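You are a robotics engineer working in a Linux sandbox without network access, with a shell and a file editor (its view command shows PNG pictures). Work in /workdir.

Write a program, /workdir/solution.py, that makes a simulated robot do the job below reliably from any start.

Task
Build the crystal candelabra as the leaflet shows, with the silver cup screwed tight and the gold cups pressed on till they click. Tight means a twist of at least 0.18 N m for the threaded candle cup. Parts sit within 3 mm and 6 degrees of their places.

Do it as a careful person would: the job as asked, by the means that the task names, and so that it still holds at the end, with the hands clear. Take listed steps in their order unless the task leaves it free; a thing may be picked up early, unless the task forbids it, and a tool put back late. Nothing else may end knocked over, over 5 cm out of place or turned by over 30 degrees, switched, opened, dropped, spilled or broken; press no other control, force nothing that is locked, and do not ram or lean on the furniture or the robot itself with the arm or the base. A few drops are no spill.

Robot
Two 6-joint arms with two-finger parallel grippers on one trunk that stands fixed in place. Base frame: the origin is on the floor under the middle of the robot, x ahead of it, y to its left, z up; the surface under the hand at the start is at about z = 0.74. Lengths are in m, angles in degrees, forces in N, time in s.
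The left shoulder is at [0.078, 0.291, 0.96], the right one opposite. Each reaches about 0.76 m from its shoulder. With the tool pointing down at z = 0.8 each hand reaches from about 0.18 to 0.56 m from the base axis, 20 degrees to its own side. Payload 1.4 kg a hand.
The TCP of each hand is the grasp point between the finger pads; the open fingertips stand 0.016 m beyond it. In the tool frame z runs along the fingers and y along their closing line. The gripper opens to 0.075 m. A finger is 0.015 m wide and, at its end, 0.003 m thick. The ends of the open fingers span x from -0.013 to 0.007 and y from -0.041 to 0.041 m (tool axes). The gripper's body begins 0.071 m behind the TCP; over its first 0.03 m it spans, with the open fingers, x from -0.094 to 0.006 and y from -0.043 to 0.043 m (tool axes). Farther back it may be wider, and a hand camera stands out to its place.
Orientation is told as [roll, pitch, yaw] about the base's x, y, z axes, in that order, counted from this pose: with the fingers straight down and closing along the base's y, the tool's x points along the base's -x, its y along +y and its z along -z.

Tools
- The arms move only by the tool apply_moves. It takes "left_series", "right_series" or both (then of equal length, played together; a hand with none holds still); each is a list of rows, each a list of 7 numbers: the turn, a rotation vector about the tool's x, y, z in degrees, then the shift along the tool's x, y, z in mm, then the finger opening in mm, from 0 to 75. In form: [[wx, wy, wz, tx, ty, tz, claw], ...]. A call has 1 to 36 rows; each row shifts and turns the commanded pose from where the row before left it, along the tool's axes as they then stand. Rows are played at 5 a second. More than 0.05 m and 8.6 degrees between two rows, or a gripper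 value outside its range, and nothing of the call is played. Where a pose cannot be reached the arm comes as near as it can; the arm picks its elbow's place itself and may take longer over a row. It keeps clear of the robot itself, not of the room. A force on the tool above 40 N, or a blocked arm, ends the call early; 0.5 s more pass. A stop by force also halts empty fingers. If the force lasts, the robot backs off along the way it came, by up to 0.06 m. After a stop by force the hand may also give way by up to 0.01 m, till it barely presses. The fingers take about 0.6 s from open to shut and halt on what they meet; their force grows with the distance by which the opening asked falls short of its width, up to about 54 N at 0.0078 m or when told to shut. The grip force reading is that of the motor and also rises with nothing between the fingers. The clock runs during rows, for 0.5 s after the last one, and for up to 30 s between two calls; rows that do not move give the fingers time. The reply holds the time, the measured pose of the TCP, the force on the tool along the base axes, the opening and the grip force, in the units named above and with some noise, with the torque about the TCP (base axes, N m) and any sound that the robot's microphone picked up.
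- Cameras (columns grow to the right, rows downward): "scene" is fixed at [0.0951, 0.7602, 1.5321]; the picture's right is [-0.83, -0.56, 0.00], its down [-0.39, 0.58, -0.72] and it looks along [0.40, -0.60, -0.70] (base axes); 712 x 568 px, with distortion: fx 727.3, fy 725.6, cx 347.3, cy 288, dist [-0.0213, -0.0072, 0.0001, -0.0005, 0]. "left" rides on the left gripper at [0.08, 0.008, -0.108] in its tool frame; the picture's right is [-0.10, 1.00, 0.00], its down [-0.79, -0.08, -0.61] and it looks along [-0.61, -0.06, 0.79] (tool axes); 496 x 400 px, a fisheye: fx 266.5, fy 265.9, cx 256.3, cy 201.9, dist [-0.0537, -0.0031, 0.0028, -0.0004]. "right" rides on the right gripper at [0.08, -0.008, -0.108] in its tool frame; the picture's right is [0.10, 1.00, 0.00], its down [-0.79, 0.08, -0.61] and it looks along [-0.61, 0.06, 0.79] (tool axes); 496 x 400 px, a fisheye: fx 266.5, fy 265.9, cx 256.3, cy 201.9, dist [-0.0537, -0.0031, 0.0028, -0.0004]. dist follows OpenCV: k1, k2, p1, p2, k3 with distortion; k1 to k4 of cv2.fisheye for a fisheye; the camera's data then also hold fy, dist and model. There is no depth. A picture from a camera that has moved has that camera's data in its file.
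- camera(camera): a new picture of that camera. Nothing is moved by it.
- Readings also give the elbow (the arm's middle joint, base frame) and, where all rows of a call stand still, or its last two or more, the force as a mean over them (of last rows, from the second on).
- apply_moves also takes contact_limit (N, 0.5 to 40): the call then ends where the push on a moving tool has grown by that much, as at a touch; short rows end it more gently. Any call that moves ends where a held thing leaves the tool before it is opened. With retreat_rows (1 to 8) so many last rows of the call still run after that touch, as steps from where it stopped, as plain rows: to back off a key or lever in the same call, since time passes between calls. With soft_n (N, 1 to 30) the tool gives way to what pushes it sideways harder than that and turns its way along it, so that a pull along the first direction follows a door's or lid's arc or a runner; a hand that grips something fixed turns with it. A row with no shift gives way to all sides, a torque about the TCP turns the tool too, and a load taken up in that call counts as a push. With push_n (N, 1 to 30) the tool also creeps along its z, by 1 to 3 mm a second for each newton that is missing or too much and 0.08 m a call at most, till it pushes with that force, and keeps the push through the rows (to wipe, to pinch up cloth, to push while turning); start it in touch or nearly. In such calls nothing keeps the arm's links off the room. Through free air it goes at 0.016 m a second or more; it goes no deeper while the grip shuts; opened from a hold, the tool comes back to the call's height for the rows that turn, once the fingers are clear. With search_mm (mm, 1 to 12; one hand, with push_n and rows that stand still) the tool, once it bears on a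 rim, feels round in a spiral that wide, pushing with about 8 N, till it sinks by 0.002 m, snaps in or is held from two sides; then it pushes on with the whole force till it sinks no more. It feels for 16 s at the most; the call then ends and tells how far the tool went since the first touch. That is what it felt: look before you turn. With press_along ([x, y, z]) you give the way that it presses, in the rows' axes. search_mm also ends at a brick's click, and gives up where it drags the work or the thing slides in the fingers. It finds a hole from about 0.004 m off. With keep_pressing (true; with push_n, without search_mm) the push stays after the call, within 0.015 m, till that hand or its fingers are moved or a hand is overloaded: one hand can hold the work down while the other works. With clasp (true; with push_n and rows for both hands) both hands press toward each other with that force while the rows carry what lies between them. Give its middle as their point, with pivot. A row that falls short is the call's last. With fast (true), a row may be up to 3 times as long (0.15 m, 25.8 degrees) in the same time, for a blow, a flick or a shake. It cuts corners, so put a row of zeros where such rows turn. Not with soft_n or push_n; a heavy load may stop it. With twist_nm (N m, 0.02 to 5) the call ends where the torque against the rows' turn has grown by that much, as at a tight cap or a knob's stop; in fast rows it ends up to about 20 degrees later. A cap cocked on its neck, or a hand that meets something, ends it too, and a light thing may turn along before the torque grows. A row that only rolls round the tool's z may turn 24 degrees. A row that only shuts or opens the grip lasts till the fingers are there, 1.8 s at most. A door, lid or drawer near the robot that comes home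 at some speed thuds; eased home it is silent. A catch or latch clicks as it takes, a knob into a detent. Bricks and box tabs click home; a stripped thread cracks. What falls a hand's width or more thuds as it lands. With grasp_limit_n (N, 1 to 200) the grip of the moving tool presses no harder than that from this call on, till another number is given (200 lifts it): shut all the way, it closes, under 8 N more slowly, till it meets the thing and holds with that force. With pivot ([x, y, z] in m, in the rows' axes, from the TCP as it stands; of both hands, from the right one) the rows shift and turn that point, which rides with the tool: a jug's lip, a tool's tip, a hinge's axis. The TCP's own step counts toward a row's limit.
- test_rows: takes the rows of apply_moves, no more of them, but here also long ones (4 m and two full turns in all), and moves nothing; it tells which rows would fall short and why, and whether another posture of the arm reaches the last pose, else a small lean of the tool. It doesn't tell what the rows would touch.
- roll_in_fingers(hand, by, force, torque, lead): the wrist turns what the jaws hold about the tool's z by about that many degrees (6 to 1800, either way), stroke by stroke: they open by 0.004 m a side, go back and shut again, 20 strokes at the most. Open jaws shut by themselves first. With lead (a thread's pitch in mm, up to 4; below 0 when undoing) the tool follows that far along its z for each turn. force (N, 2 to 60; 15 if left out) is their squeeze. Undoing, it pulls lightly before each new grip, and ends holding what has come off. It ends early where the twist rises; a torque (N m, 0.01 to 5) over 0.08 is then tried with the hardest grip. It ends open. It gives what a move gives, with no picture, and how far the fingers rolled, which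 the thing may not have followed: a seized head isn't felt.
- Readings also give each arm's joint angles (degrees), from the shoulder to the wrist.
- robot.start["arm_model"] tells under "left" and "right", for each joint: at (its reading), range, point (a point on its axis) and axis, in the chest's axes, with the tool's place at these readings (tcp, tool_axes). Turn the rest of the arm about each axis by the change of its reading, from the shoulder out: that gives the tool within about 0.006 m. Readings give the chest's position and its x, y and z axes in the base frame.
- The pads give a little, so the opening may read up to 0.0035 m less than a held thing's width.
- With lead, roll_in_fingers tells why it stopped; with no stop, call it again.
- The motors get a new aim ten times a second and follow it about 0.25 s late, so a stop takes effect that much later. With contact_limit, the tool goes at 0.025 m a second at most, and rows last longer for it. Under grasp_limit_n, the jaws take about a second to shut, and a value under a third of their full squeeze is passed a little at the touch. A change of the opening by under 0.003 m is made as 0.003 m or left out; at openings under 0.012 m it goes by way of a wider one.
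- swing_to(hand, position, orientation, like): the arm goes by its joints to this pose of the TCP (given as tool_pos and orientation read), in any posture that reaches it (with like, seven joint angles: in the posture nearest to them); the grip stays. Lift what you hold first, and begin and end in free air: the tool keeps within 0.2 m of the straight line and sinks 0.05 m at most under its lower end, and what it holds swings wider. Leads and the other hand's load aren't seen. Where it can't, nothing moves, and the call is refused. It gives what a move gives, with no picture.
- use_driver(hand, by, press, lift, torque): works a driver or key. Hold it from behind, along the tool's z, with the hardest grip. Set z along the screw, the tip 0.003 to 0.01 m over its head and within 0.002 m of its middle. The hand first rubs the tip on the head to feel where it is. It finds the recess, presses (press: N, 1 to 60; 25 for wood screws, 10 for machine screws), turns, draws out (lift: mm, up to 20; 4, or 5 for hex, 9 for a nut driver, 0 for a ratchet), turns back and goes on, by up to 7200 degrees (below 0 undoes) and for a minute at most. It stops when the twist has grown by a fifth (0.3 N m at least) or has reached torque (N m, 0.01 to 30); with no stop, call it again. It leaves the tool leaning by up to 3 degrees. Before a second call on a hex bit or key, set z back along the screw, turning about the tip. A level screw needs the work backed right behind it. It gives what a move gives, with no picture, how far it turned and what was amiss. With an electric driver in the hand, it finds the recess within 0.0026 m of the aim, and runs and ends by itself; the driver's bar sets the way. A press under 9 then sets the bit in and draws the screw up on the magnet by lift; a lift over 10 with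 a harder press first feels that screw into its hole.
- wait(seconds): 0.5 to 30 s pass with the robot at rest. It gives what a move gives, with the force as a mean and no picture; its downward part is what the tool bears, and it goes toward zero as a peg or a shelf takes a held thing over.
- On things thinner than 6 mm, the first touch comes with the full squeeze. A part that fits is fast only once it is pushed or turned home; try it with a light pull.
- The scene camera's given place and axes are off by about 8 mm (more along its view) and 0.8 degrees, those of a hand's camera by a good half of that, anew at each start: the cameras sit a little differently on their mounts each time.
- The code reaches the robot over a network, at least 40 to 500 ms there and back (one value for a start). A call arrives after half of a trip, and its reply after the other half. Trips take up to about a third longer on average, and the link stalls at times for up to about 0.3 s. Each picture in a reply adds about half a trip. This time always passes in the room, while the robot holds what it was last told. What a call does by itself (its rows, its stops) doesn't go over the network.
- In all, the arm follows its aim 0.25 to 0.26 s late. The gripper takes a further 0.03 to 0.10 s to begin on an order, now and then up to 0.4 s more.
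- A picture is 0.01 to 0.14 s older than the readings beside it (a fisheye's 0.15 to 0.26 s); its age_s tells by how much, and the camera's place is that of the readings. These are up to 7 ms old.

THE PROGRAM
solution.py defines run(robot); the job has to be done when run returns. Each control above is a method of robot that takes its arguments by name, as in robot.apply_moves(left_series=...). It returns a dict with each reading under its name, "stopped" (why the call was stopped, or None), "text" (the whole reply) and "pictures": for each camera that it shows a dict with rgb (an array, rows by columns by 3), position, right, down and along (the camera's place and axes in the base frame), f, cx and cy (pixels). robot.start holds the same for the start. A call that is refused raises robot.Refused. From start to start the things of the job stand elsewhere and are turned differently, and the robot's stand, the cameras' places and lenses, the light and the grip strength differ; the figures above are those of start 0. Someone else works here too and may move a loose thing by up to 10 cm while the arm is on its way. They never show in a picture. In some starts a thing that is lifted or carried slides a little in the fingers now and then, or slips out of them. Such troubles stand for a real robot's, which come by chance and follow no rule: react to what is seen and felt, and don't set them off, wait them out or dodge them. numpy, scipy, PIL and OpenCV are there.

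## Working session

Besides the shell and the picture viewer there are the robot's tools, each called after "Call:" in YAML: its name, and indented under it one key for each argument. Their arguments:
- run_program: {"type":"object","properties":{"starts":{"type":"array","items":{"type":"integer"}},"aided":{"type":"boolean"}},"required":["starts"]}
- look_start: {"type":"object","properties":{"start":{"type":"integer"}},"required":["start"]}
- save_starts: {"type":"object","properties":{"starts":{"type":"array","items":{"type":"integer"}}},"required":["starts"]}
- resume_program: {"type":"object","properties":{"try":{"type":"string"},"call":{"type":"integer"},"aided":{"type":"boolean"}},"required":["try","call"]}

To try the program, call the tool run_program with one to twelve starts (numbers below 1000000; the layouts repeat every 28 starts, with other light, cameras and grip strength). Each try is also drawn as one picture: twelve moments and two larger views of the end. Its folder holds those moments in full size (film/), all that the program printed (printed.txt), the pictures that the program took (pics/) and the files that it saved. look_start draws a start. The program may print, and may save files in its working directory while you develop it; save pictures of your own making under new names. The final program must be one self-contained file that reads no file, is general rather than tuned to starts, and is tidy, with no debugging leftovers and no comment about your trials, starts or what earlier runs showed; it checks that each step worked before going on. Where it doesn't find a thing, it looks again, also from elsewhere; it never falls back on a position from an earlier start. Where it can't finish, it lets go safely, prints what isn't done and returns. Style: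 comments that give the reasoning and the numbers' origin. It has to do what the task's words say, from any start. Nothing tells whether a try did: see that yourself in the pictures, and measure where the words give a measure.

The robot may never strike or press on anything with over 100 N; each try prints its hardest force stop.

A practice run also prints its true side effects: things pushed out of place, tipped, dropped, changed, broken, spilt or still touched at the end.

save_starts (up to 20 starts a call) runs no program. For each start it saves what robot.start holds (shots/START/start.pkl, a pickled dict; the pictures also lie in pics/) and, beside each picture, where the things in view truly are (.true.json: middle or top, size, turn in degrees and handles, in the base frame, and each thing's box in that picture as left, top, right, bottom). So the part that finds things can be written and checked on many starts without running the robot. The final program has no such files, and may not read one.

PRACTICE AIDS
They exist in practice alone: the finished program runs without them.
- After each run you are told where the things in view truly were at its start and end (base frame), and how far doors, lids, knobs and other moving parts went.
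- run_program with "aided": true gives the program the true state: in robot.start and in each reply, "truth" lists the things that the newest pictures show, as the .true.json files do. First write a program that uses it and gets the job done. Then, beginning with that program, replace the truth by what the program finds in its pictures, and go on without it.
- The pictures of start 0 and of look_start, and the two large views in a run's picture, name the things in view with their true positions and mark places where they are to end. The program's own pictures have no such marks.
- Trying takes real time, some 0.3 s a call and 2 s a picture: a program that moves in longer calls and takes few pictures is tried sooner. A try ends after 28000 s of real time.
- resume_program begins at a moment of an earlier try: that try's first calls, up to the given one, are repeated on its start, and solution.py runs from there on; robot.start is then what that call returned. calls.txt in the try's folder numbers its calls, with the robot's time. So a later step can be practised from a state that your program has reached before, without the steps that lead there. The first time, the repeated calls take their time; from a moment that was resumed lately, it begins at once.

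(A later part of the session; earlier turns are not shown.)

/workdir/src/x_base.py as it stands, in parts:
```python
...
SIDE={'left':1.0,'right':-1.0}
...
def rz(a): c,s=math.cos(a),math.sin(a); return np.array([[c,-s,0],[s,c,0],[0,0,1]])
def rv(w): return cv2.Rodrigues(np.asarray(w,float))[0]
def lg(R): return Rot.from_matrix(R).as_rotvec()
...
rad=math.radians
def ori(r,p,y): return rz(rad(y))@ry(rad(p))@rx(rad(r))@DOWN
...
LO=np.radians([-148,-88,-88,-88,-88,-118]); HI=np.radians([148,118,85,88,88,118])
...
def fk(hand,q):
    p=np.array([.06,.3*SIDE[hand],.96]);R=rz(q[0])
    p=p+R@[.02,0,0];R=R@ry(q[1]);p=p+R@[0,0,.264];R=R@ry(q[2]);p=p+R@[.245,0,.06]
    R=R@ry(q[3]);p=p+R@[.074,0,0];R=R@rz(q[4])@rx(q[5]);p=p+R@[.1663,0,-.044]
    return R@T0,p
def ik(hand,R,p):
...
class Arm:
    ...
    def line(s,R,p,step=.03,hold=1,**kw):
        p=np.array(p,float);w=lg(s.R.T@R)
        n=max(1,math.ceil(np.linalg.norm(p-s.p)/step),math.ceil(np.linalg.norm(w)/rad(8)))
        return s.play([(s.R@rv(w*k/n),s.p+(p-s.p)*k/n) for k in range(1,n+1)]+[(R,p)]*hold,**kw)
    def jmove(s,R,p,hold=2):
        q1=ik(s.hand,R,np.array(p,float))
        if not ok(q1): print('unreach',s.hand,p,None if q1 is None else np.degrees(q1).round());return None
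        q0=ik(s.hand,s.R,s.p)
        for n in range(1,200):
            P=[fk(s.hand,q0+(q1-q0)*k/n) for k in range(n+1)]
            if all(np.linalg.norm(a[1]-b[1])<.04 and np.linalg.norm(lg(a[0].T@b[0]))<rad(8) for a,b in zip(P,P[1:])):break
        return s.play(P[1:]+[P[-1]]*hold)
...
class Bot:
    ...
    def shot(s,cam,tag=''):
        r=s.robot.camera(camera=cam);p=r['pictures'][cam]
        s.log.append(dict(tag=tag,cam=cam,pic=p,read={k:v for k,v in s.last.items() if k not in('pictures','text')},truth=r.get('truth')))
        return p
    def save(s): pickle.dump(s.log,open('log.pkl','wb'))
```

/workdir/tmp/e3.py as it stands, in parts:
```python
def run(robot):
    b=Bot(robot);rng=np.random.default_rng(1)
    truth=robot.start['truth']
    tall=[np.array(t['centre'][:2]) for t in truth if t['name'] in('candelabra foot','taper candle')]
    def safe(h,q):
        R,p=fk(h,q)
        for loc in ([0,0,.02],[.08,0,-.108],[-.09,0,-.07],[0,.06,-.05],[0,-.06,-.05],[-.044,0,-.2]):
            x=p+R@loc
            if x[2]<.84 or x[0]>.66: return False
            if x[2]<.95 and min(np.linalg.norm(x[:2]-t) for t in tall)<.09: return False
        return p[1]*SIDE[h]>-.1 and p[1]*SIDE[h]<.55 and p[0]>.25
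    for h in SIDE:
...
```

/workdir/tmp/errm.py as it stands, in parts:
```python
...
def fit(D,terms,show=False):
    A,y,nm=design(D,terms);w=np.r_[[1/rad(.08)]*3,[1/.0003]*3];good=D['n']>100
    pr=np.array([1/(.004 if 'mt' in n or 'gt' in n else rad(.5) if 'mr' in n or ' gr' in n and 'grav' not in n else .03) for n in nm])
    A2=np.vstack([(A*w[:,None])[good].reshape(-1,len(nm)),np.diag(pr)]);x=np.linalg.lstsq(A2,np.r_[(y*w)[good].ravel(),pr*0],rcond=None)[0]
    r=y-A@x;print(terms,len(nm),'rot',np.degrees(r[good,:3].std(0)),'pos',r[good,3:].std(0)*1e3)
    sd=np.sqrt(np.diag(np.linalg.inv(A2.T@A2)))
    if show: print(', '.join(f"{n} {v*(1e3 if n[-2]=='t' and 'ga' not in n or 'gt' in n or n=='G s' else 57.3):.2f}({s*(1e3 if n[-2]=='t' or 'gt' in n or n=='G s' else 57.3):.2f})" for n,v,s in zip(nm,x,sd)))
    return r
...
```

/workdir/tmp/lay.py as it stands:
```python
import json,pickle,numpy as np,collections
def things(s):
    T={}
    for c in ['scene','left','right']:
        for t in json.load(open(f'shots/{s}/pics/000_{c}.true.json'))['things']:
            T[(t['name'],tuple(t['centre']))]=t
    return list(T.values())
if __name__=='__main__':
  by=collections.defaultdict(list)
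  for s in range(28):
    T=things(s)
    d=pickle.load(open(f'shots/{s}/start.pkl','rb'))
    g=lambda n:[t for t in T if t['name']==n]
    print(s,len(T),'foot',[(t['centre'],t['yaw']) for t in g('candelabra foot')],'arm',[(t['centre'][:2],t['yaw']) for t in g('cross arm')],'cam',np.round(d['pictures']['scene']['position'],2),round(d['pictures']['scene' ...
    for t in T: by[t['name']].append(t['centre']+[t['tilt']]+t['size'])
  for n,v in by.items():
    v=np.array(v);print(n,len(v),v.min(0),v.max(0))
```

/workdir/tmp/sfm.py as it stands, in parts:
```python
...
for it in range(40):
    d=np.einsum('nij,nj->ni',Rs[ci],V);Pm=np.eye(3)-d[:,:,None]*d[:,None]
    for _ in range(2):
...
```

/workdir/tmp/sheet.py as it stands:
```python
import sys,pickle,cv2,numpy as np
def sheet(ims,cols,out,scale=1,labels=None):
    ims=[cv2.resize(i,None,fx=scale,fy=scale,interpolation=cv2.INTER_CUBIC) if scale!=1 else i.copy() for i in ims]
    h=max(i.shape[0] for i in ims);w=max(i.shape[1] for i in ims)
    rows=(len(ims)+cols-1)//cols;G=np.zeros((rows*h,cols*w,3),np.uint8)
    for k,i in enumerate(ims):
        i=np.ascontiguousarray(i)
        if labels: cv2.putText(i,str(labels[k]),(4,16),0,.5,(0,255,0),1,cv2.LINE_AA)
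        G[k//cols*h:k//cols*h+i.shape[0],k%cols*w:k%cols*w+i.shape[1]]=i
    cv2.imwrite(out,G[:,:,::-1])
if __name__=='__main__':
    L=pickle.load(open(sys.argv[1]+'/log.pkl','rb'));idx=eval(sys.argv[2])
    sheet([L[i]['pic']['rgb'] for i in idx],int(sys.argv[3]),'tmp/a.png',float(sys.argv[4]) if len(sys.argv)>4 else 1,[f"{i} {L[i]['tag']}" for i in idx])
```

```bash
cd /workdir
cat > tmp/t.py <<'E'
import sys;sys.path.insert(0,'tmp')
from lay import *
import cv2
S=1100;im=np.full((1000,1700,3),255,np.uint8)
P=lambda x,y:(int(850-y*S*1.2),int(1050-x*S*1.1))
col={'candelabra foot':(0,150,200),'large crystal ball':(100,100,100),'spacer ring':(0,200,255),'cross arm':(0,100,100),'small crystal ball':(200,100,255),'drip dish':(255,150,0),'taper candle':(0,0,255),'crystal drop':(200,0,120),'threaded candle cup':(0,0,0)}
far=[]
for s in range(28):
    T=things(s)
    c=[t['centre'] for t in T if t['name']=='taper candle'];cv2.line(im,P(*c[0][:2]),P(*c[-1][:2]),(180,180,255),2)
    for t in T:
        x,y=t['centre'][:2];cv2.circle(im,P(x,y),7 if 'foot' in t['name'] else 4,col[t['name']],-1);cv2.putText(im,str(s),P(x,y-.004),0,.35,col[t['name']])
        r=np.hypot(x-.06,abs(y)-.3)
        if r>.6: far.append((round(float(r),3),s,t['name'],x,y,t['yaw']))
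for x in np.arange(.2,.81,.1): cv2.line(im,P(x,-.6),P(x,.6),(220,220,220));cv2.putText(im,f'{x:.1f}',P(x,.62),0,.5,(0,0,0))
for y in np.arange(-.6,.61,.1): cv2.line(im,P(.2,y),P(.8,y),(220,220,220));cv2.putText(im,f'{y:.1f}',P(.17,y),0,.5,(0,0,0))
cv2.imwrite('tmp/a.png',im[50:900])
for f in sorted(far)[::-1]: print(f)
E
python3 tmp/t.py
```

```text
(0.729, 9, 'large crystal ball', 0.776, 0.164, -175.0)
(0.686, 0, 'crystal drop', 0.727, 0.462, -122.0)
(0.684, 22, 'large crystal ball', 0.744, 0.321, 138.0)
(0.676, 12, 'crystal drop', 0.728, 0.402, -2.0)
(0.672, 25, 'crystal drop', 0.728, 0.228, 179.0)
(0.665, 15, 'small crystal ball', 0.721, 0.373, 40.0)
(0.662, 1, 'crystal drop', 0.699, 0.472, 75.0)
(0.655, 27, 'large crystal ball', 0.703, 0.424, 23.0)
(0.65, 21, 'crystal drop', 0.709, 0.329, 79.0)
(0.649, 7, 'large crystal ball', 0.707, 0.346, 171.0)
(0.647, 2, 'crystal drop', 0.679, 0.487, 9.0)
(0.638, 15, 'crystal drop', 0.698, 0.281, 160.0)
(0.633, 17, 'small crystal ball', 0.653, 0.079, -164.0)
(0.63, 27, 'spacer ring', 0.648, 0.526, 76.0)
(0.63, 22, 'crystal drop', 0.681, 0.196, 20.0)
(0.629, 1, 'crystal drop', 0.646, 0.072, -92.0)
(0.626, 4, 'large crystal ball', 0.668, 0.451, -7.0)
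(0.625, 26, 'crystal drop', 0.678, 0.392, -130.0)
(0.624, 9, 'crystal drop', 0.649, -0.093, 136.0)
(0.621, 16, 'crystal drop', 0.631, -0.055, 163.0)
(0.621, 12, 'crystal drop', 0.673, 0.398, -6.0)
(0.621, 2, 'small crystal ball', 0.604, 0.0, 9.0)
(0.618, 16, 'large crystal ball', 0.637, 0.079, 151.0)
(0.614, 3, 'small crystal ball', 0.652, 0.462, -165.0)
(0.612, 23, 'crystal drop', 0.671, 0.268, 45.0)
(0.611, 8, 'large crystal ball', 0.67, 0.268, -123.0)
(0.61, 24, 'crystal drop', 0.637, 0.101, 173.0)
(0.61, 1, 'taper candle', 0.64, -0.11, -93.0)
(0.606, 13, 'small crystal ball', 0.666, 0.319, 60.0)
(0.605, 22, 'crystal drop', 0.665, 0.301, 1.0)
(0.605, 1, 'large crystal ball', 0.645, 0.146, -31.0)
(0.604, 23, 'crystal drop', 0.663, 0.335, 135.0)
(0.603, 9, 'small crystal ball', 0.662, 0.271, -143.0)
(0.602, 20, 'crystal drop', 0.596, -0.027, 147.0)
(0.601, 11, 'spacer ring', 0.617, 0.526, 39.0)
```

View /workdir/tmp/a.png

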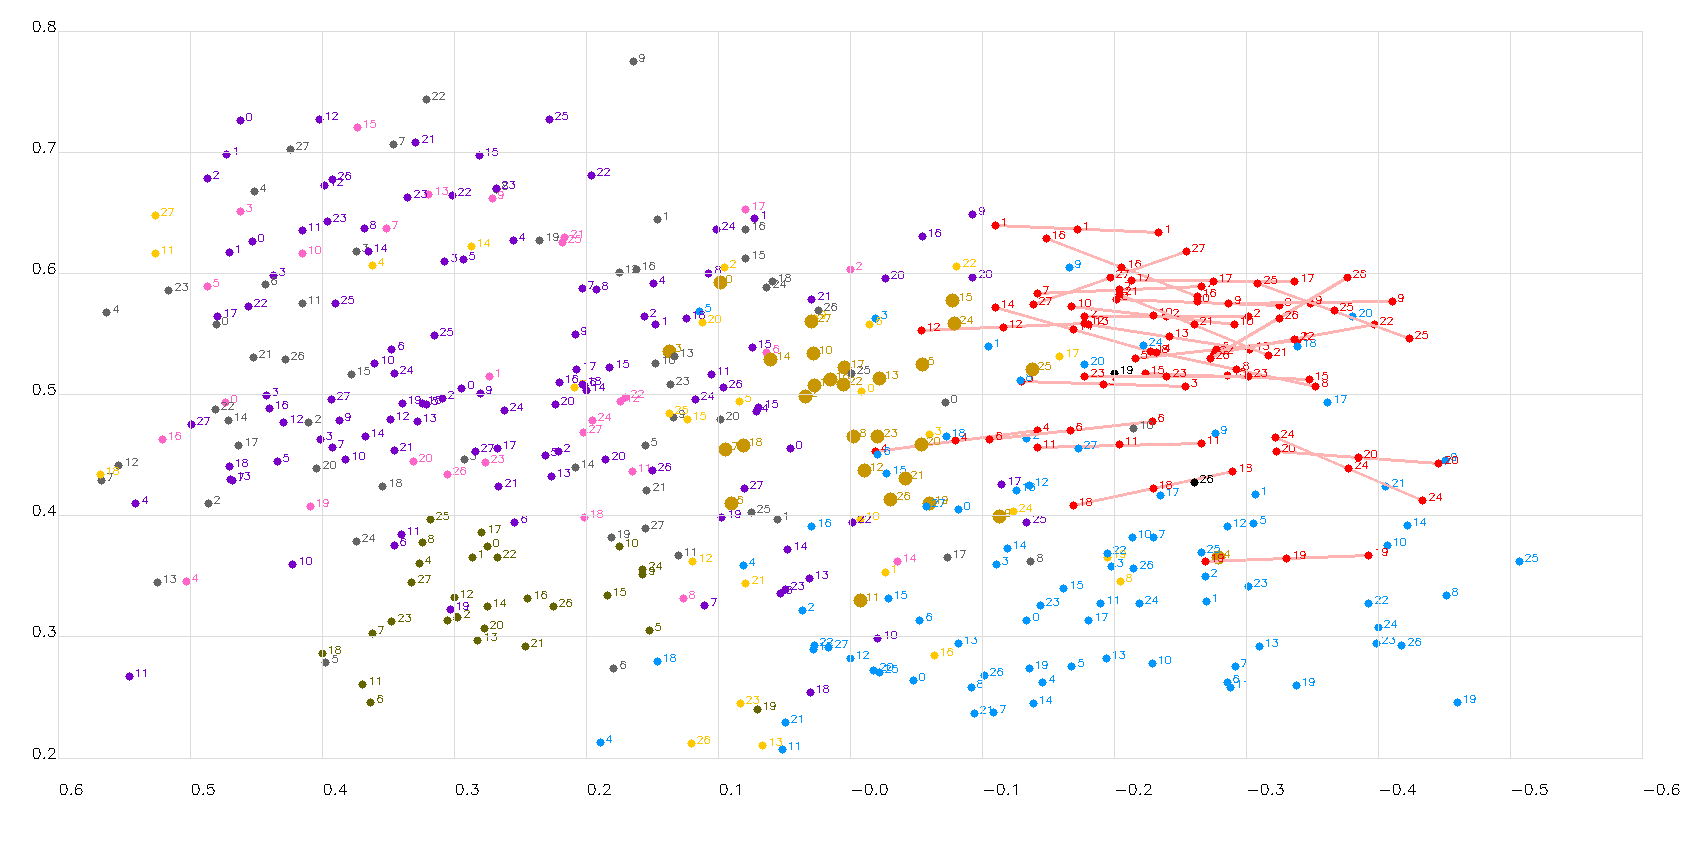

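```bash
cd /workdir; cat > tmp/t.py <<'E'
import sys;sys.path.insert(0,'tmp')
from errm import *;from camm import Rc
for s in (0,1,14):
    L=[e for e in pickle.load(open(f'runs/005_start{s}/log.pkl','rb')) if e['tag']=='cal']
    D=pickle.load(open(f'runs/005_start{s}/sfm.pkl','rb'))
    mount={}
    for h in SIDE:
        a=[]
        for e in L:
            if e['cam']!=h: continue
            R=ori(*e['read'][h+'_orientation']);p=np.array(e['read'][h+'_tool_pos'])
            a.append(np.r_[R.T@(e['pic']['position']-p)*1e3,np.degrees(lg(R.T@Rc(e['pic'])))])
        a=np.array(a);print(h,a.mean(0).round(3).tolist(),a.std(0));mount[h]=(rv(np.radians(a.mean(0)[3:])),a.mean(0)[:3]/1e3)
    fit(D,['off','grav'])
    for mode in ('tool','joint'):
        for i,e in enumerate(L):
            h=e['cam']
            R,p=(ori(*e['read'][h+'_orientation']),np.array(e['read'][h+'_tool_pos'])) if mode=='tool' else fk(h,D['q'][i])
            D['R0'][i]=R@mount[h][0];D['C0'][i]=p+R@mount[h][1]
        print(mode,end=' ');fit(D,['off','grav'])
print(L[3]['pic']['position'],L[3]['pic']['along'])
E
python3 tmp/t.py
```

```text
left [80.092, 7.638, -107.979, -28.389, -31.317, 91.803] [0.18 0.23 0.22 0.05 0.04 0.03]
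right [80.047, -7.299, -107.846, -30.593, -27.693, 81.163] [0.3  0.16 0.24 0.04 0.04 0.03]
['off', 'grav'] 41 rot [0.06 0.07 0.11] pos [0.48 0.54 0.43]
tool ['off', 'grav'] 41 rot [0.07 0.07 0.12] pos [0.51 0.54 0.44]
joint ['off', 'grav'] 41 rot [0.07 0.08 0.12] pos [0.5  0.54 0.45]
left [80.029, 7.84, -107.957, -28.385, -31.353, 91.792] [0.17 0.21 0.17 0.03 0.04 0.03]
right [79.762, -7.358, -107.781, -30.558, -27.694, 81.141] [0.21 0.18 0.16 0.03 0.03 0.03]
['off', 'grav'] 41 rot [0.07 0.08 0.12] pos [0.44 0.65 0.6 ]
tool ['off', 'grav'] 41 rot [0.08 0.09 0.12] pos [0.47 0.63 0.6 ]
joint ['off', 'grav'] 41 rot [0.08 0.09 0.12] pos [0.47 0.6  0.63]
left [79.519, 7.905, -107.527, -28.415, -31.382, 91.826] [0.2  0.19 0.19 0.05 0.04 0.02]
right [79.723, -8.371, -107.667, -30.564, -27.752, 81.157] [0.27 0.15 0.22 0.04 0.04 0.03]
['off', 'grav'] 41 rot [0.12 0.1  0.11] pos [0.65 0.61 0.58]
tool ['off', 'grav'] 41 rot [0.13 0.1  0.11] pos [0.63 0.61 0.59]
joint ['off', 'grav'] 41 rot [0.13 0.11 0.12] pos [0.64 0.59 0.61]
[0.24 0.25 1.05] [ 0.46 -0.39 -0.8 ]
```

```bash
cd /workdir; cat > tmp/e4.py <<'E'
def run(robot):
    b=Bot(robot);rng=np.random.default_rng(2);L,Rr=b.arm['left'],b.arm['right']
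    LOC=np.array([[0,0,.0],[0,0,-.04],[.08,0,-.108],[-.08,0,-.08],[-.03,.05,-.07],[-.03,-.05,-.07],[-.044,0,-.13],[-.044,0,-.2],[-.08,0,-.2],[-.044,0,-.26]])
    def pts(h,q): R,p=fk(h,q);return p+LOC@R.T
    def safe(h,q,other):
        X=pts(h,q)
        if X[:,2].min()<.84 or X[:,0].max()>.64: return False
        if ((X[:,2]<.96)&(np.hypot(X[:,0]-.593,X[:,1]-.098)<.08)).any(): return False
        if ((X[:,2]<.9)&(X[:,0]>.5)).any(): return False
        return np.linalg.norm(X[:,None]-other[None],axis=2).min()>.10
    park=lambda h:b.arm[h].jmove(ori(0,-20,20*SIDE[h]),[.33,.5*SIDE[h],1.0])
    park('left')
    for o,p,g in [((0,-45,45),[.40,-.02,.95],75),((0,-85,50),[.42,0.,1.0],75),((70,-10,0),[.36,0.,.98],75),((0,-10,20),[.33,-.05,.96],75),((0,-80,0),[.5,-.1,1.05],75),((0,-45,45),[.40,-.02,.95],0),((0,-85,50),[.42,0.,1.0],0)]:
      for roll in ((0,80,-80) if g else (0,)):
        park('left');Rr.grip=g
        if Rr.jmove(ori(*o)@rz(rad(roll)),p) is None: continue
        other=pts('right',Rr.q());mid=other[[0,2,3,6]].mean(0);q0=ik('left',L.R,L.p);seen=[]
        b.shot('scene','subj');b.shot('right','subj')
        for k in range(60000):
            q=rng.uniform(LO+.05,HI-.05);q[0]=rng.uniform(-1.4,.2)
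            R,pp=fk('left',q);cam=pp+R@[.08,0,-.108];to=mid-cam;d=np.linalg.norm(to)
            if not .2<d<.3 or (R@[-.3,0,.954])@to/d<math.cos(rad(14)): continue
            if any(s@to/d>math.cos(rad(30)) for s in seen): continue
            if not all(safe('left',q0+(q-q0)*k/12,other) for k in range(1,13)): continue
            qp=ik('left',ori(0,-20,20),np.array([.33,.5,1.]))
            if not all(safe('left',qp+(q-qp)*k/12,other) for k in range(1,13)): continue
            seen.append(to/d);L.jmove(R,pp);b.shot('left','hand');q0=q
            if len(seen)==3: break
    b.save()
E
cat src/x_base.py tmp/e4.py > solution.py
```

```text
(no output)
```

Call:
run_program:
  starts: [0]

```text
start 0: the program ran to its end; ended at 375 s after 152 calls; force stops 0; side effects: none; picture: runs/006_start0/film.png
truly, at the start (base frame, m): candelabra foot middle [0.593, 0.098, 0.825], turned 177.0 degrees; large crystal ball middle [0.558, 0.48, 0.757], turned 179.0 degrees; spacer ring middle [0.503, -0.009, 0.747], turned 154.0 degrees; large crystal ball middle [0.494, -0.072, 0.757], turned -54.0 degrees; cross arm middle [0.375, 0.275, 0.761], turned -90.0 degrees; small crystal ball middle [0.494, 0.473, 0.755], turned 12.0 degrees; drip dish middle [0.405, -0.082, 0.746], turned 130.0 degrees; drip dish middle [0.264, -0.048, 0.746], turned -59.0 degrees; drip dish middle [0.314, -0.134, 0.746], turned -173.0 degrees; taper candle middle [0.579, -0.202, 0.798], turned -92.0 degrees; taper candle middle [0.577, -0.263, 0.798], turned -92.0 degrees; taper candle middle [0.574, -0.325, 0.798], turned -92.0 degrees; crystal drop middle [0.505, 0.294, 0.746], turned -125.0 degrees; crystal drop middle [0.456, 0.045, 0.746], turned 74.0 degrees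; crystal drop middle [0.727, 0.462, 0.746], turned -122.0 degrees; crystal drop middle [0.627, 0.453, 0.746], turned 91.0 degrees
truly, at the end (base frame, m): candelabra foot middle [0.593, 0.098, 0.825], turned 177.0 degrees; large crystal ball middle [0.558, 0.48, 0.757], turned 179.0 degrees; spacer ring middle [0.503, -0.009, 0.747], turned 154.0 degrees; large crystal ball middle [0.494, -0.072, 0.757], turned -54.0 degrees; cross arm middle [0.375, 0.275, 0.761], turned -90.0 degrees; small crystal ball middle [0.494, 0.473, 0.755], turned 12.0 degrees; drip dish middle [0.405, -0.082, 0.746], turned 130.0 degrees; drip dish middle [0.314, -0.134, 0.746], turned -173.0 degrees; taper candle middle [0.579, -0.202, 0.798], turned -92.0 degrees; taper candle middle [0.577, -0.263, 0.798], turned -92.0 degrees; taper candle middle [0.574, -0.325, 0.798], turned -92.0 degrees; crystal drop middle [0.505, 0.294, 0.746], turned -125.0 degrees; crystal drop middle [0.456, 0.045, 0.746], turned 74.0 degrees; crystal drop middle [0.727, 0.462, 0.746], turned -122.0 degrees; crystal drop middle [0.627, 0.453, 0.746], turned 91.0 degrees; threaded candle cup middle [0.441, -0.282, 0.754], turned -45.0 degrees
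unreach right [0.36, 0.0, 0.98] [ 23.  15.  42. -18.  57. 125.]
```

```bash
cd /workdir; cat > src/10_kin.py <<'E'
# ======================================================================================
# Small helpers. Lengths are metres and angles radians unless a name says otherwise.
# ======================================================================================

MM = 0.001
DEG = math.pi / 180
TABLE = 0.74
UP = np.array([0.0, 0.0, 1.0])
HANDS = ("left", "right")
SIDE = {"left": 1.0, "right": -1.0}
OTHER = {"left": "right", "right": "left"}


class Trouble(Exception):
    """A step did not work out; the caller may look again and retry."""


def norm(v):
    return np.linalg.norm(v, axis=-1)


def unit(v):
    return v / np.maximum(norm(v), 1e-12)[..., None]


def wrap(angle, period=2 * math.pi):
    return (angle + period / 2) % period - period / 2


def flat(angle):
    """The level unit vector with this heading."""
    return np.stack([np.cos(angle), np.sin(angle), np.zeros_like(angle)], -1)


def about(axis, angle):
    """Rotation matrices about the coordinate axis 0, 1 or 2."""
    c, s = np.cos(angle), np.sin(angle)
    i, j = (axis + 1) % 3, (axis + 2) % 3
    R = np.zeros(np.shape(angle) + (3, 3))
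    R[..., axis, axis] = 1
    R[..., i, i], R[..., i, j], R[..., j, i], R[..., j, j] = c, -s, s, c
    return R


def turn(rotvec):
    return Rotation.from_rotvec(rotvec).as_matrix()


def rotvec(R):
    return Rotation.from_matrix(R).as_rotvec()


def skew(v):
    return np.cross(np.eye(3), v[..., None, :])


def swing(a, b):
    """The smallest rotation that takes the unit vector a to b."""
    axis = np.cross(a, b)
    return turn(unit(axis) * math.atan2(norm(axis), a @ b))


def angle_between(a, b):
    return np.arctan2(norm(np.cross(a, b)), (a * b).sum(-1))


def attitude(heading, lean, bank=0.0):
    """Tool axes: fingers leaning from straight down toward a heading, banked about them."""
    return about(2, heading) @ about(1, math.pi - np.asarray(lean)) @ about(2, bank)


class Pose:
    """A rigid placement: axes R (as columns) and origin p."""

    def __init__(self, R, p):
        self.R, self.p = np.asarray(R, float), np.asarray(p, float)

    def __matmul__(self, other):
        if isinstance(other, Pose):
            return Pose(self.R @ other.R, self.p + self.R @ other.p)
        return self.p + np.asarray(other) @ self.R.T

    def inv(self):
        return Pose(self.R.T, -self.R.T @ self.p)

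    def local(self, points):
        return (points - self.p) @ self.R

    def shifted(self, shift):
        return Pose(self.R, self.p + shift)

    def turned(self, R, pivot):
        return Pose(R @ self.R, pivot + R @ (self.p - pivot))

    def toward(self, other, share):
        R = turn(rotvec(other.R @ self.R.T) * share) @ self.R
        return Pose(R, self.p + (other.p - self.p) * share)

    @property
    def axis(self):
        return self.R[:, 2]


# ======================================================================================
# The arms. The link lengths are those of robot.start["arm_model"], turned back to the
# posture with the upper arm upright and the forearm and fingers pointing ahead; the six
# angles here count from that posture, with the same signs for both arms.
# ======================================================================================

LINKS = np.array([[0, 0, 0], [0.02, 0, 0], [0, 0, 0.264], [0.245, 0, 0.06], [0.074, 0, 0], [0, 0, 0]])
JOINT_AXES = (2, 1, 1, 1, 2, 0)
TOOL_AXES = np.array([[0.0, 0, 1], [0, 1, 0], [-1, 0, 0]])
WRIST = np.array([-0.044, 0, -0.1663])  # where the last two joint axes cross, in the tool frame
LOWEST = np.array([-148, -88, -88, -88, -88, -118]) * DEG
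HIGHEST = np.array([148, 118, 85, 88, 88, 118]) * DEG
# Rough mass (kg) and its middle for the links from the upper arm on. They only shape the sag,
# whose size the calibration finds.
LINK_MASSES = ((1.5, (0, 0, 0.13)), (1.0, (0.125, 0, 0.05)), (0.45, (0.055, 0, 0.04)),
               (0.4, (0.035, 0, 0)), (0.65, (0.065, 0, 0)))


def shoulder(hand):
    return np.array([0.06, 0.3 * SIDE[hand], 0.96])


def link_frames(hand, q):
    """Origins (..., 6, 3) and axes (..., 6, 3, 3) of the links at joint angles q (..., 6)."""
    R, p = np.eye(3), shoulder(hand) + np.zeros(q.shape[:-1] + (3,))
    origins, axes = [], []
    for k in range(6):
        p = p + R @ LINKS[k]
        R = R @ about(JOINT_AXES[k], q[..., k])
        origins.append(p)
        axes.append(R)
    return np.stack(origins, -2), np.stack(axes, -3)


def forward(hand, q):
    origins, axes = link_frames(hand, q)
    R = axes[..., 5, :, :] @ TOOL_AXES
    return Pose(R, origins[..., 5, :] - R @ WRIST)


def inverse(hand, tool):
    """Joint angles (elbow up) for one or many tool poses; NaN where out of reach."""
    w = tool.p + tool.R @ WRIST - shoulder(hand)
    yaw = np.arctan2(w[..., 1], w[..., 0])
    L = about(2, -yaw) @ tool.R @ TOOL_AXES.T
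    pitch = np.arctan2(-L[..., 2, 0], L[..., 0, 0])
    x = np.hypot(w[..., 0], w[..., 1]) - LINKS[1, 0] - LINKS[4, 0] * np.cos(pitch)
    z = w[..., 2] + LINKS[4, 0] * np.sin(pitch)
    upper, fore, far = LINKS[2, 2], norm(LINKS[3]), np.hypot(x, z)
    with np.errstate(invalid="ignore"):
        lift = np.arctan2(x, z) - np.arccos((upper**2 + far**2 - fore**2) / (2 * upper * far))
        elbow = math.pi - np.arccos((upper**2 + fore**2 - far**2) / (2 * upper * fore))
    elbow = elbow - math.atan2(LINKS[3, 0], LINKS[3, 2])
    return np.stack([yaw, lift, elbow, pitch - lift - elbow, np.arcsin(np.clip(L[..., 1, 0], -1, 1)),
                     np.arctan2(-L[..., 1, 2], L[..., 1, 1])], -1)


def joint_axes(axes):
    return np.stack([axes[..., k, :, JOINT_AXES[k]] for k in range(6)], -2)


def gravity_torque(hand, q):
    origins, axes = link_frames(hand, q)
    along, torque = joint_axes(axes), np.zeros(q.shape)
    for k, (mass, middle) in enumerate(LINK_MASSES, 1):
        lever = (origins[..., k, :] + axes[..., k, :, :] @ middle)[..., None, :] - origins[..., :k + 1, :]
        torque[..., :k + 1] += (along[..., :k + 1, :] * np.cross(lever, -9.81 * mass * UP)).sum(-1)
    return torque


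def camera_mount(hand):
    """The camera's stated place in the tool frame (axes: right, down, along)."""
    s = SIDE[hand]
    along, right = unit(np.array([-0.609, -0.0597 * s, 0.791])), np.array([-0.0975 * s, 0.9952, 0])
    down = unit(np.cross(along, right))
    return Pose(np.stack([np.cross(down, along), down, along], 1), [0.08, 0.008 * s, -0.108])


class ArmModel:
    """Where an arm truly is for its readings.

    The joints read with an offset and give under the arm's weight, and the camera sits off its
    mount. `errors` holds 6 offsets, 6 sags (rad per N m), and the mount's turn and shift.
    """

    # Usual values and scatter of these errors, from fits to a few hundred pictures.
    USUAL = np.r_[np.zeros(6), np.array([0, 0.04, 0.04, 0.3, 0.6, 0]) * DEG, np.zeros(6)]
    SCATTER = np.r_[np.array([1.5, 0.7, 0.7, 2, 2, 3]) * DEG, np.array([1e-3, 0.02, 0.02, 0.08, 0.25, 1e-3]) * DEG,
                    [0.3 * DEG] * 3, 6 * MM, 2.5 * MM, 6 * MM]

    def __init__(self, hand):
        self.hand = hand
        self.errors = self.USUAL.copy()

    def true_joints(self, read):
        return read + self.errors[:6] + self.errors[6:12] * gravity_torque(self.hand, read)

    def read_joints(self, true):
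        return 2 * true - self.true_joints(true)

    def true_tool(self, read_tool):
        return forward(self.hand, self.true_joints(inverse(self.hand, read_tool)))

    def mount(self):
        stated = camera_mount(self.hand)
        return Pose(turn(self.errors[12:15]) @ stated.R, stated.p + self.errors[15:18])

    def camera(self, read):
        return forward(self.hand, self.true_joints(read)) @ self.mount()

    def camera_slopes(self, read):
        """How the camera turns and shifts (6 rows, base axes) with each of the 18 errors."""
        origins, axes = link_frames(self.hand, self.true_joints(read))
        along, tool, zero = joint_axes(axes), axes[5] @ TOOL_AXES, np.zeros((3, 3))
        joints = np.c_[along, np.cross(along, self.camera(read).p - origins)].T
        return np.c_[joints, joints * gravity_torque(self.hand, read), np.r_[tool, zero], np.r_[zero, tool]]

    def slack(self, q):
        """How far the true angles q are from the nearest joint stop; negative when out of reach."""
        read = q - self.errors[:6]
        return np.nan_to_num(np.minimum(read - LOWEST, HIGHEST - read).min(-1), nan=-1.0)


E
cat > src/00_head.py <<'E'
import math

import cv2
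import numpy as np
from scipy import ndimage
from scipy.spatial import ConvexHull, cKDTree
from scipy.spatial.transform import Rotation

E
cat > src/20_cam.py <<'E'
# ======================================================================================
# Pictures, and the calibration of both arms from them
# ======================================================================================

class Picture:
    """One picture of a hand camera with the camera's true place."""

    def __init__(self, data, model):
        self.model, self.hand = model, model.hand
        self.rgb = np.asarray(data["rgb"], np.uint8)
        self.focal = np.array([data["f"], data["fy"]])
        self.middle = np.array([data["cx"], data["cy"]])
        self.bend = np.r_[np.asarray(data["dist"], float)[::-1], 1.0]
        axes = np.array([data["right"], data["down"], data["along"]]).T
        told = Pose(turn(rotvec(axes)), data["position"])
        self.read = inverse(self.hand, told @ camera_mount(self.hand).inv())
        self.place()

    def place(self, nudge=np.zeros(6)):
        """Place the camera by the arm's model, nudged by a small turn and shift."""
        camera = self.model.camera(self.read)
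        self.camera = Pose(turn(nudge[:3]) @ camera.R, camera.p + nudge[3:])
        self.tool = self.camera @ self.model.mount().inv()

    def pixels(self, local):
        """Pixels of points given in the camera's own axes (OpenCV's fisheye model)."""
        off = np.hypot(local[..., 0], local[..., 1])
        theta = np.arctan2(off, local[..., 2])
        reach = theta * np.polyval(self.bend, np.minimum(theta, 1.4) ** 2) / np.maximum(off, 1e-9)
        return self.middle + self.focal * local[..., :2] * reach[..., None]

    def project(self, points):
        return self.pixels(self.camera.local(points))

    def local_rays(self, pixels):
        xy = (pixels - self.middle) / self.focal
        theta = reach = np.maximum(norm(xy), 1e-9)
        for _ in range(8):
            theta = reach / np.polyval(self.bend, theta**2)
        return np.concatenate([xy * (np.sin(theta) / reach)[..., None], np.cos(theta)[..., None]], -1)

    def rays(self, pixels):
        return self.local_rays(pixels) @ self.camera.R.T

    def on_level(self, pixels, z):
        rays = self.rays(pixels)
        return self.camera.p + rays * ((z - self.camera.p[2]) / np.minimum(rays[..., 2], -1e-3))[..., None]


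E
cat > src/45_calib.py <<'E'
def find_features(picture):
    """SIFT points off the gripper, as rays in the camera's axes and unit descriptors."""
    grey = cv2.cvtColor(picture.rgb, cv2.COLOR_RGB2GRAY)
    mask = cv2.erode(picture.free.astype(np.uint8), np.ones((9, 9), np.uint8))
    points, looks = cv2.SIFT_create(contrastThreshold=0.02).detectAndCompute(grey, mask)
    if len(points) < 2:
        return np.zeros((0, 3)), np.zeros((0, 128), np.float32)
    # Large blobs shift with the viewpoint. OpenCV's SIFT reads a quarter pixel too far.
    small = np.array([p.size < 6 for p in points])
    rays = picture.local_rays(np.array([p.pt for p in points]) - 0.25)
    return rays[small], np.sqrt(looks / looks.sum(1, keepdims=True))[small]


def match_features(a, b):
    """Index pairs that choose each other clearly and agree on one relative camera pose."""
    (rays_a, looks_a), (rays_b, looks_b) = a, b
    none = np.zeros((0, 2), int)
    if min(len(rays_a), len(rays_b)) < 15:
        return none
    alike = looks_a @ looks_b.T
    best = alike.argmax(1)
    second, first = (1 - np.partition(alike, -2, axis=1)[:, -2:]).T
    i = np.nonzero((alike.argmax(0)[best] == np.arange(len(best))) & (first < 0.64 * second))[0]
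    if len(i) < 15:
        return none
    u, v = rays_a[i], rays_b[best[i]]
    _, good = cv2.findEssentialMat(u[:, :2] / u[:, 2:], v[:, :2] / v[:, 2:], np.eye(3), cv2.RANSAC, 0.999, 0.004)
    return none if good is None or good.sum() < 15 else np.c_[i, best[i]][good[:, 0] > 0]


class Calibration:
    """Bundle adjustment of the arms' errors on whatever points the pictures share."""

    # What the model leaves unexplained in a single picture (play in the joints).
    PLAY = np.r_[[0.07 * DEG] * 3, [0.15 * MM] * 3]

    def __init__(self, models):
        self.models, self.pictures, self.features, self.matches = models, [], [], []

    def add(self, picture):
        features = find_features(picture)
        self.matches += [(len(self.features), k, match_features(features, known))
                         for k, known in enumerate(self.features)]
        self.pictures.append(picture)
        self.features.append(features)

    def tracks(self):
        """Chains of matched points, one per picture at most, as (picture, track, ray) arrays."""
        chain = {}
        for i, k, pairs in sorted(self.matches, key=lambda m: -len(m[2])):
            for a, b in pairs.tolist():
                one, two = chain.setdefault((i, a), {i: a}), chain.setdefault((k, b), {k: b})
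                if one is not two and not one.keys() & two.keys():
                    one.update(two)
                    chain.update({seen: one for seen in two.items()})
        chains = [c for c in {id(c): c for c in chain.values()}.values() if len(c) >= 3]
        seen = [(i, n, self.features[i][0][a]) for n, c in enumerate(chains) for i, a in c.items()]
        if len(chains) < 100:
            raise Trouble("the pictures share too few points to calibrate the arms")
        return [np.array(column) for column in zip(*seen)]

    def solve(self, rough=20.0):
        """Fit the errors; `rough` is how many pixels the present model may be off."""
        shot, track, local = self.tracks()
        count, points = len(self.pictures), track.max() + 1
        focal = self.pictures[0].focal[0]
        nudges, weight, far = np.zeros((count, 6)), np.ones(len(shot)), np.ones(len(shot))
        prior = np.r_[ArmModel.SCATTER, ArmModel.SCATTER, np.tile(self.PLAY, count)] ** -2.0

        def total(index, size, values):
            out = np.zeros((size,) + values.shape[1:])
            np.add.at(out, index, values)
            return out

        # The tolerance shrinks step by step, so that wrong matches drop out as the model improves.
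        for tolerance in np.r_[np.geomspace(rough, 0.7, 14), [0.7] * 4]:
            eye = np.array([p.camera.p for p in self.pictures])[shot]
            ray = np.einsum("nij,nj->ni", np.array([p.camera.R for p in self.pictures])[shot], local)
            for _ in range(2):
                across = (np.eye(3) - ray[:, :, None] * ray[:, None]) * (weight / far**2)[:, None, None]
                place = np.linalg.solve(total(track, points, across) + 1e-9 * np.eye(3),
                                        total(track, points, across @ eye[..., None]))[..., 0]
                far = np.maximum(norm(place[track] - eye), 0.1)
            to = unit(place[track] - eye)
            miss = (to - ray) * focal
            weight = (1 + (norm(miss) / tolerance) ** 2) ** -2.0 * (far > 0.1) + 1e-6
            by_point = (np.eye(3) - to[:, :, None] * to[:, None]) * (focal / far)[:, None, None]
            J = np.concatenate([skew(ray) * focal, -by_point, by_point], 2)
            weighted = J.transpose(0, 2, 1) * (weight * 2 / tolerance**2)[:, None, None]
            H, g = weighted @ J, (weighted @ miss[..., None])[..., 0]
            # Eliminate the points (Schur complement), which leaves six unknowns a picture.
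            cross = np.zeros((count, 6, points, 3))
            cross[shot, :, track] = H[:, :6, 6:]
            inner = np.linalg.inv(total(track, points, H[:, 6:, 6:]) + 0.01 * np.eye(3))
            through = (cross.reshape(-1, points, 3).transpose(1, 0, 2) @ inner).transpose(1, 0, 2).reshape(6 * count, -1)
            S = -through @ cross.reshape(6 * count, -1).T
            b = total(shot, count, g[:, :6]).ravel() - through @ total(track, points, g[:, 6:]).ravel()
            T = np.c_[np.zeros((6 * count, 36)), np.eye(6 * count)]
            for i, (picture, own) in enumerate(zip(self.pictures, total(shot, count, H[:, :6, :6]))):
                rows, first = slice(6 * i, 6 * i + 6), 18 * HANDS.index(picture.hand)
                S[rows, rows] += own
                T[rows, first:first + 18] = picture.model.camera_slopes(picture.read)
            now = np.concatenate([self.models[h].errors - ArmModel.USUAL for h in HANDS] + [nudges.ravel()])
            step = -np.linalg.solve(T.T @ S @ T + np.diag(prior), T.T @ b + prior * now)
            for k, hand in enumerate(HANDS):
                self.models[hand].errors += step[18 * k:18 * k + 18]
            nudges += step[36:].reshape(-1, 6)
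            for picture, nudge in zip(self.pictures, nudges):
                picture.place(nudge)
        self.nudges = nudges
        self.support = np.bincount(shot, norm(miss) < 1, count)
        self.points = place[np.bincount(track, norm(miss) < 0.7, points) >= 4]
        return float(np.median(norm(miss)))


E
cat > tmp/lib.py <<'E'
import glob,pickle,sys,time
sys.path.insert(0,'/workdir/tmp')
from sheet import sheet
for _f in sorted(glob.glob('/workdir/src/[0-9]*.py')): exec(compile(open(_f).read(),_f,'exec'))
np.set_printoptions(precision=2,suppress=True,linewidth=170)
E
cat > tmp/t.py <<'E'
import sys;sys.path.insert(0,'tmp')
from lib import *
for s in (0,1,14):
    L=[e for e in pickle.load(open(f'runs/005_start{s}/log.pkl','rb')) if e['tag']=='cal']
    masks={h:cv2.erode((np.percentile(np.array([e['pic']['rgb'].max(2) for e in L if e['cam']==h]),75,axis=0)>85).astype('u1'),np.ones((5,5),'u1')) for h in HANDS}
    res=[]
    for sel in (range(0,88,2),range(1,88,4),range(3,88,4)):
        M={h:ArmModel(h) for h in HANDS};c=Calibration(M);t=time.time()
        for i in sel:
            p=Picture(L[i]['pic'],M[L[i]['cam']]);p.free=masks[p.hand];c.add(p)
        t1=time.time();e=c.solve();print(s,len(sel),'err',round(e,3),'t',round(t1-t,1),round(time.time()-t1,1),'nudge',c.nudges.std(0)/np.r_[[DEG]*3,[MM]*3])
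        for h in HANDS: print('  ',M[h].errors/np.r_[[DEG]*15,[MM]*3])
        res.append(M)
        if len(res)==1: pickle.dump({h:M[h].errors for h in HANDS},open(f'tmp/cal{s}.pkl','wb'))
    for h in HANDS:
        Q=np.array([Picture(e['pic'],M[h]).read for e in L if e['cam']==h])
        P=[forward(h,m[h].true_joints(Q)).p for m in res];print('  tcp diff',h,[((p-P[0]).mean(0)*1e3,(p-P[0]).std(0)*1e3) for p in P[1:]])
E
python3 tmp/t.py
```

```text
0 44 err 0.275 t 25.8 1.7 nudge [0.04 0.05 0.11 0.06 0.11 0.06]
   [-1.67  0.17 -0.11 -2.18 -0.29  0.82  0.    0.04  0.03  0.24  0.94  0.   -0.09  0.2  -0.08 -3.39  2.95  0.43]
   [-1.21  0.38 -0.12  2.1  -1.73 -0.87  0.    0.03  0.04  0.39  0.6   0.    0.28  0.11  0.02 -2.29 -0.98 -2.19]
0 22 err 0.226 t 7.4 0.6 nudge [0.05 0.04 0.09 0.03 0.06 0.03]
   [-1.87  0.15 -0.09 -2.24 -0.23  0.75  0.    0.04  0.04  0.27  0.93  0.   -0.06  0.22 -0.09 -4.56  3.1  -0.08]
   [-1.33  0.3  -0.08  2.19 -1.71 -0.81  0.    0.04  0.04  0.3   0.76  0.    0.3   0.11  0.01 -2.16 -0.51 -2.87]
0 22 err 0.225 t 12.1 0.6 nudge [0.04 0.04 0.11 0.06 0.08 0.04]
   [-1.5   0.27  0.1  -2.42 -0.27  0.87  0.    0.03  0.04  0.23  0.95 -0.   -0.07  0.29 -0.07 -4.54  2.68 -0.56]
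   [-1.14  0.56 -0.17  2.14 -1.76 -0.74  0.    0.03  0.04  0.34  0.77  0.    0.24  0.14  0.02 -3.69 -0.91 -2.  ]
  tcp diff left [(array([-0.71, -0.89, -0.36]), array([0.38, 0.23, 0.07])), (array([ 0.36,  1.08, -1.36]), array([0.51, 0.23, 0.06]))]
  tcp diff right [(array([ 0.07, -0.6 , -0.06]), array([0.23, 0.14, 0.12])), (array([-0.02,  0.48, -0.53]), array([0.18, 0.14, 0.11]))]
1 44 err 0.274 t 31.1 1.6 nudge [0.05 0.05 0.12 0.06 0.12 0.05]
   [ -1.24   0.58  -0.36   0.85   2.2   -1.37   0.     0.04   0.05   0.27   1.15   0.    -0.12  -0.19  -0.02 -13.78   0.07   8.21]
   [-0.35  0.68 -0.07  1.81 -0.87  3.55  0.    0.04  0.05  0.33  0.76 -0.    0.11 -0.01  0.04  4.25 -0.19 -4.05]
1 22 err 0.235 t 7.4 0.6 nudge [0.05 0.03 0.1  0.05 0.06 0.03]
   [ -1.49   0.77  -0.08   0.44   2.28  -1.53   0.     0.03   0.04   0.33   0.84  -0.    -0.04  -0.17  -0.04 -14.01   0.74   9.84]
   [-0.61  0.59  0.3   1.51 -0.85  3.5   0.    0.04  0.04  0.32  0.45 -0.    0.16  0.21  0.03  4.44  0.23 -3.39]
1 22 err 0.232 t 11.0 0.6 nudge [0.04 0.04 0.09 0.03 0.07 0.04]
   [ -0.88   0.75  -0.17   0.42   2.19  -1.4    0.     0.04   0.05   0.34   0.67  -0.    -0.09  -0.15  -0.01 -13.14  -0.45   8.3 ]
   [-0.16  1.13 -0.23  1.73 -0.94  3.58  0.    0.01  0.04  0.3   0.73  0.    0.12  0.05  0.04  3.79 -0.25 -2.83]
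  tcp diff left [(array([-0.45, -1.41, -1.49]), array([0.53, 0.34, 0.08])), (array([ 1.31,  1.69, -1.39]), array([0.82, 0.49, 0.21]))]
  tcp diff right [(array([ 0.24, -1.48, -0.76]), array([0.7 , 0.32, 0.16])), (array([ 0.73,  1.26, -0.33]), array([0.41, 0.36, 0.14]))]
14 44 err 0.285 t 34.6 1.6 nudge [0.08 0.06 0.11 0.07 0.13 0.05]
   [ 0.42  0.75 -0.19  1.82  0.83 -2.91  0.    0.03  0.04  0.37  1.13 -0.   -0.44 -0.05 -0.    3.09 -0.84 -6.33]
   [ 1.04  0.71 -0.21  0.52 -0.93 -5.19  0.    0.03  0.05  0.28  0.95  0.   -0.09 -0.45 -0.07  6.    0.56 -7.72]
14 22 err 0.227 t 6.1 0.6 nudge [0.06 0.05 0.1  0.05 0.09 0.04]
   [ 0.24  0.88  0.15  1.33  0.82 -2.92  0.    0.02  0.04  0.36  0.96  0.   -0.4   0.04  0.    1.3  -0.96 -5.71]
   [ 0.76  0.81 -0.19  0.41 -0.85 -5.28  0.    0.04  0.04  0.3   0.56 -0.   -0.01 -0.21 -0.08  5.82  0.73 -7.92]
14 22 err 0.234 t 11.0 0.6 nudge [0.09 0.05 0.09 0.04 0.11 0.03]
   [ 0.22  0.65 -0.14  1.78  1.01 -3.03  0.    0.03  0.05  0.34  1.    0.   -0.46 -0.12  0.02  2.37 -1.62 -6.39]
   [ 1.06  0.8  -0.31  0.63 -1.01 -5.3   0.    0.02  0.04  0.28  0.73  0.   -0.21 -0.53 -0.05  6.94 -0.14 -7.74]
  tcp diff left [(array([-0.33, -1.06, -1.72]), array([0.5 , 0.27, 0.13])), (array([-0.42, -0.65,  0.  ]), array([0.27, 0.19, 0.09]))]
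  tcp diff right [(array([ 1.14, -1.22, -0.32]), array([0.48, 0.39, 0.32])), (array([ 0.45, -0.06,  0.97]), array([0.2 , 0.13, 0.22]))]
```

```bash
cd /workdir; cat > tmp/t.py <<'E'
import sys;sys.path.insert(0,'tmp')
from lib import *
import copy
for s in (1,14):
    L=[e for e in pickle.load(open(f'runs/005_start{s}/log.pkl','rb')) if e['tag']=='cal']
    masks={h:cv2.erode((np.percentile(np.array([e['pic']['rgb'].max(2) for e in L if e['cam']==h]),75,axis=0)>85).astype('u1'),np.ones((5,5),'u1')) for h in HANDS}
    M={h:ArmModel(h) for h in HANDS};c=Calibration(M)
    for i in range(0,88,2):
        p=Picture(L[i]['pic'],M[L[i]['cam']]);p.free=masks[p.hand];c.add(p)
    c.PLAY=np.r_[[.2*DEG]*3,[1*MM]*3]
    c.solve();uv=[p.pixels(f[0]) for p,f in zip(c.pictures,c.features)]
    def trial(h,df,dx,dy,dk):
        F=[]
        for p,f,u in zip(c.pictures,c.features,uv):
            q=copy.copy(p)
            if p.hand==h: q.focal=p.focal*(1+df);q.middle=p.middle+[dx,dy];q.bend=p.bend+[0,0,0,dk,0]
            F.append((q.local_rays(u),f[1]))
        c.features=F;e=c.solve(1.5);m=np.array([p.hand==h for p in c.pictures]);n=c.nudges[m]
        return f"{e:.4f} {np.sqrt((n[:,:3]**2).mean())/DEG:.3f} {np.sqrt((n[:,3:]**2).mean())/MM:.3f}"
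    for h in HANDS:
        print(s,h,'base',trial(h,0,0,0,0))
        for k,d in enumerate((.006,1.5,1.5,.006)):
            print('  ',k,[trial(h,*(np.eye(4)[k]*d*sg)) for sg in(-1,1)])
E
python3 tmp/t.py
```

```text
1 left base 0.2707 0.088 0.382
   0 ['0.2810 0.114 0.467', '0.2748 0.100 0.503']
   1 ['0.2762 0.097 0.453', '0.2692 0.084 0.383']
   2 ['0.2752 0.092 0.396', '0.2723 0.094 0.427']
   3 ['0.3011 0.135 0.727', '0.2926 0.130 0.674']
1 right base 0.2710 0.087 0.381
   0 ['0.2765 0.121 0.477', '0.2754 0.084 0.448']
   1 ['0.2725 0.089 0.445', '0.2692 0.088 0.363']
   2 ['0.2719 0.089 0.422', '0.2758 0.089 0.377']
   3 ['0.2885 0.125 0.603', '0.2837 0.092 0.618']
14 left base 0.2816 0.089 0.470
   0 ['0.2854 0.105 0.506', '0.2812 0.111 0.597']
   1 ['0.2844 0.090 0.521', '0.2786 0.093 0.464']
   2 ['0.2845 0.100 0.479', '0.2803 0.087 0.499']
   3 ['0.3012 0.114 0.719', '0.2974 0.131 0.735']
14 right base 0.2813 0.091 0.469
   0 ['0.2846 0.112 0.481', '0.2831 0.101 0.543']
   1 ['0.2818 0.093 0.524', '0.2814 0.093 0.464']
   2 ['0.2835 0.083 0.526', '0.2809 0.104 0.450']
   3 ['0.2960 0.117 0.581', '0.2960 0.100 0.581']
```

```bash
cd /workdir; python3 tmp/sheet.py runs/006_start0 '[i for i,e in enumerate(L) if e["tag"]=="hand"][::2][:20]' 5 0.8
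```

```text
(no output)
```

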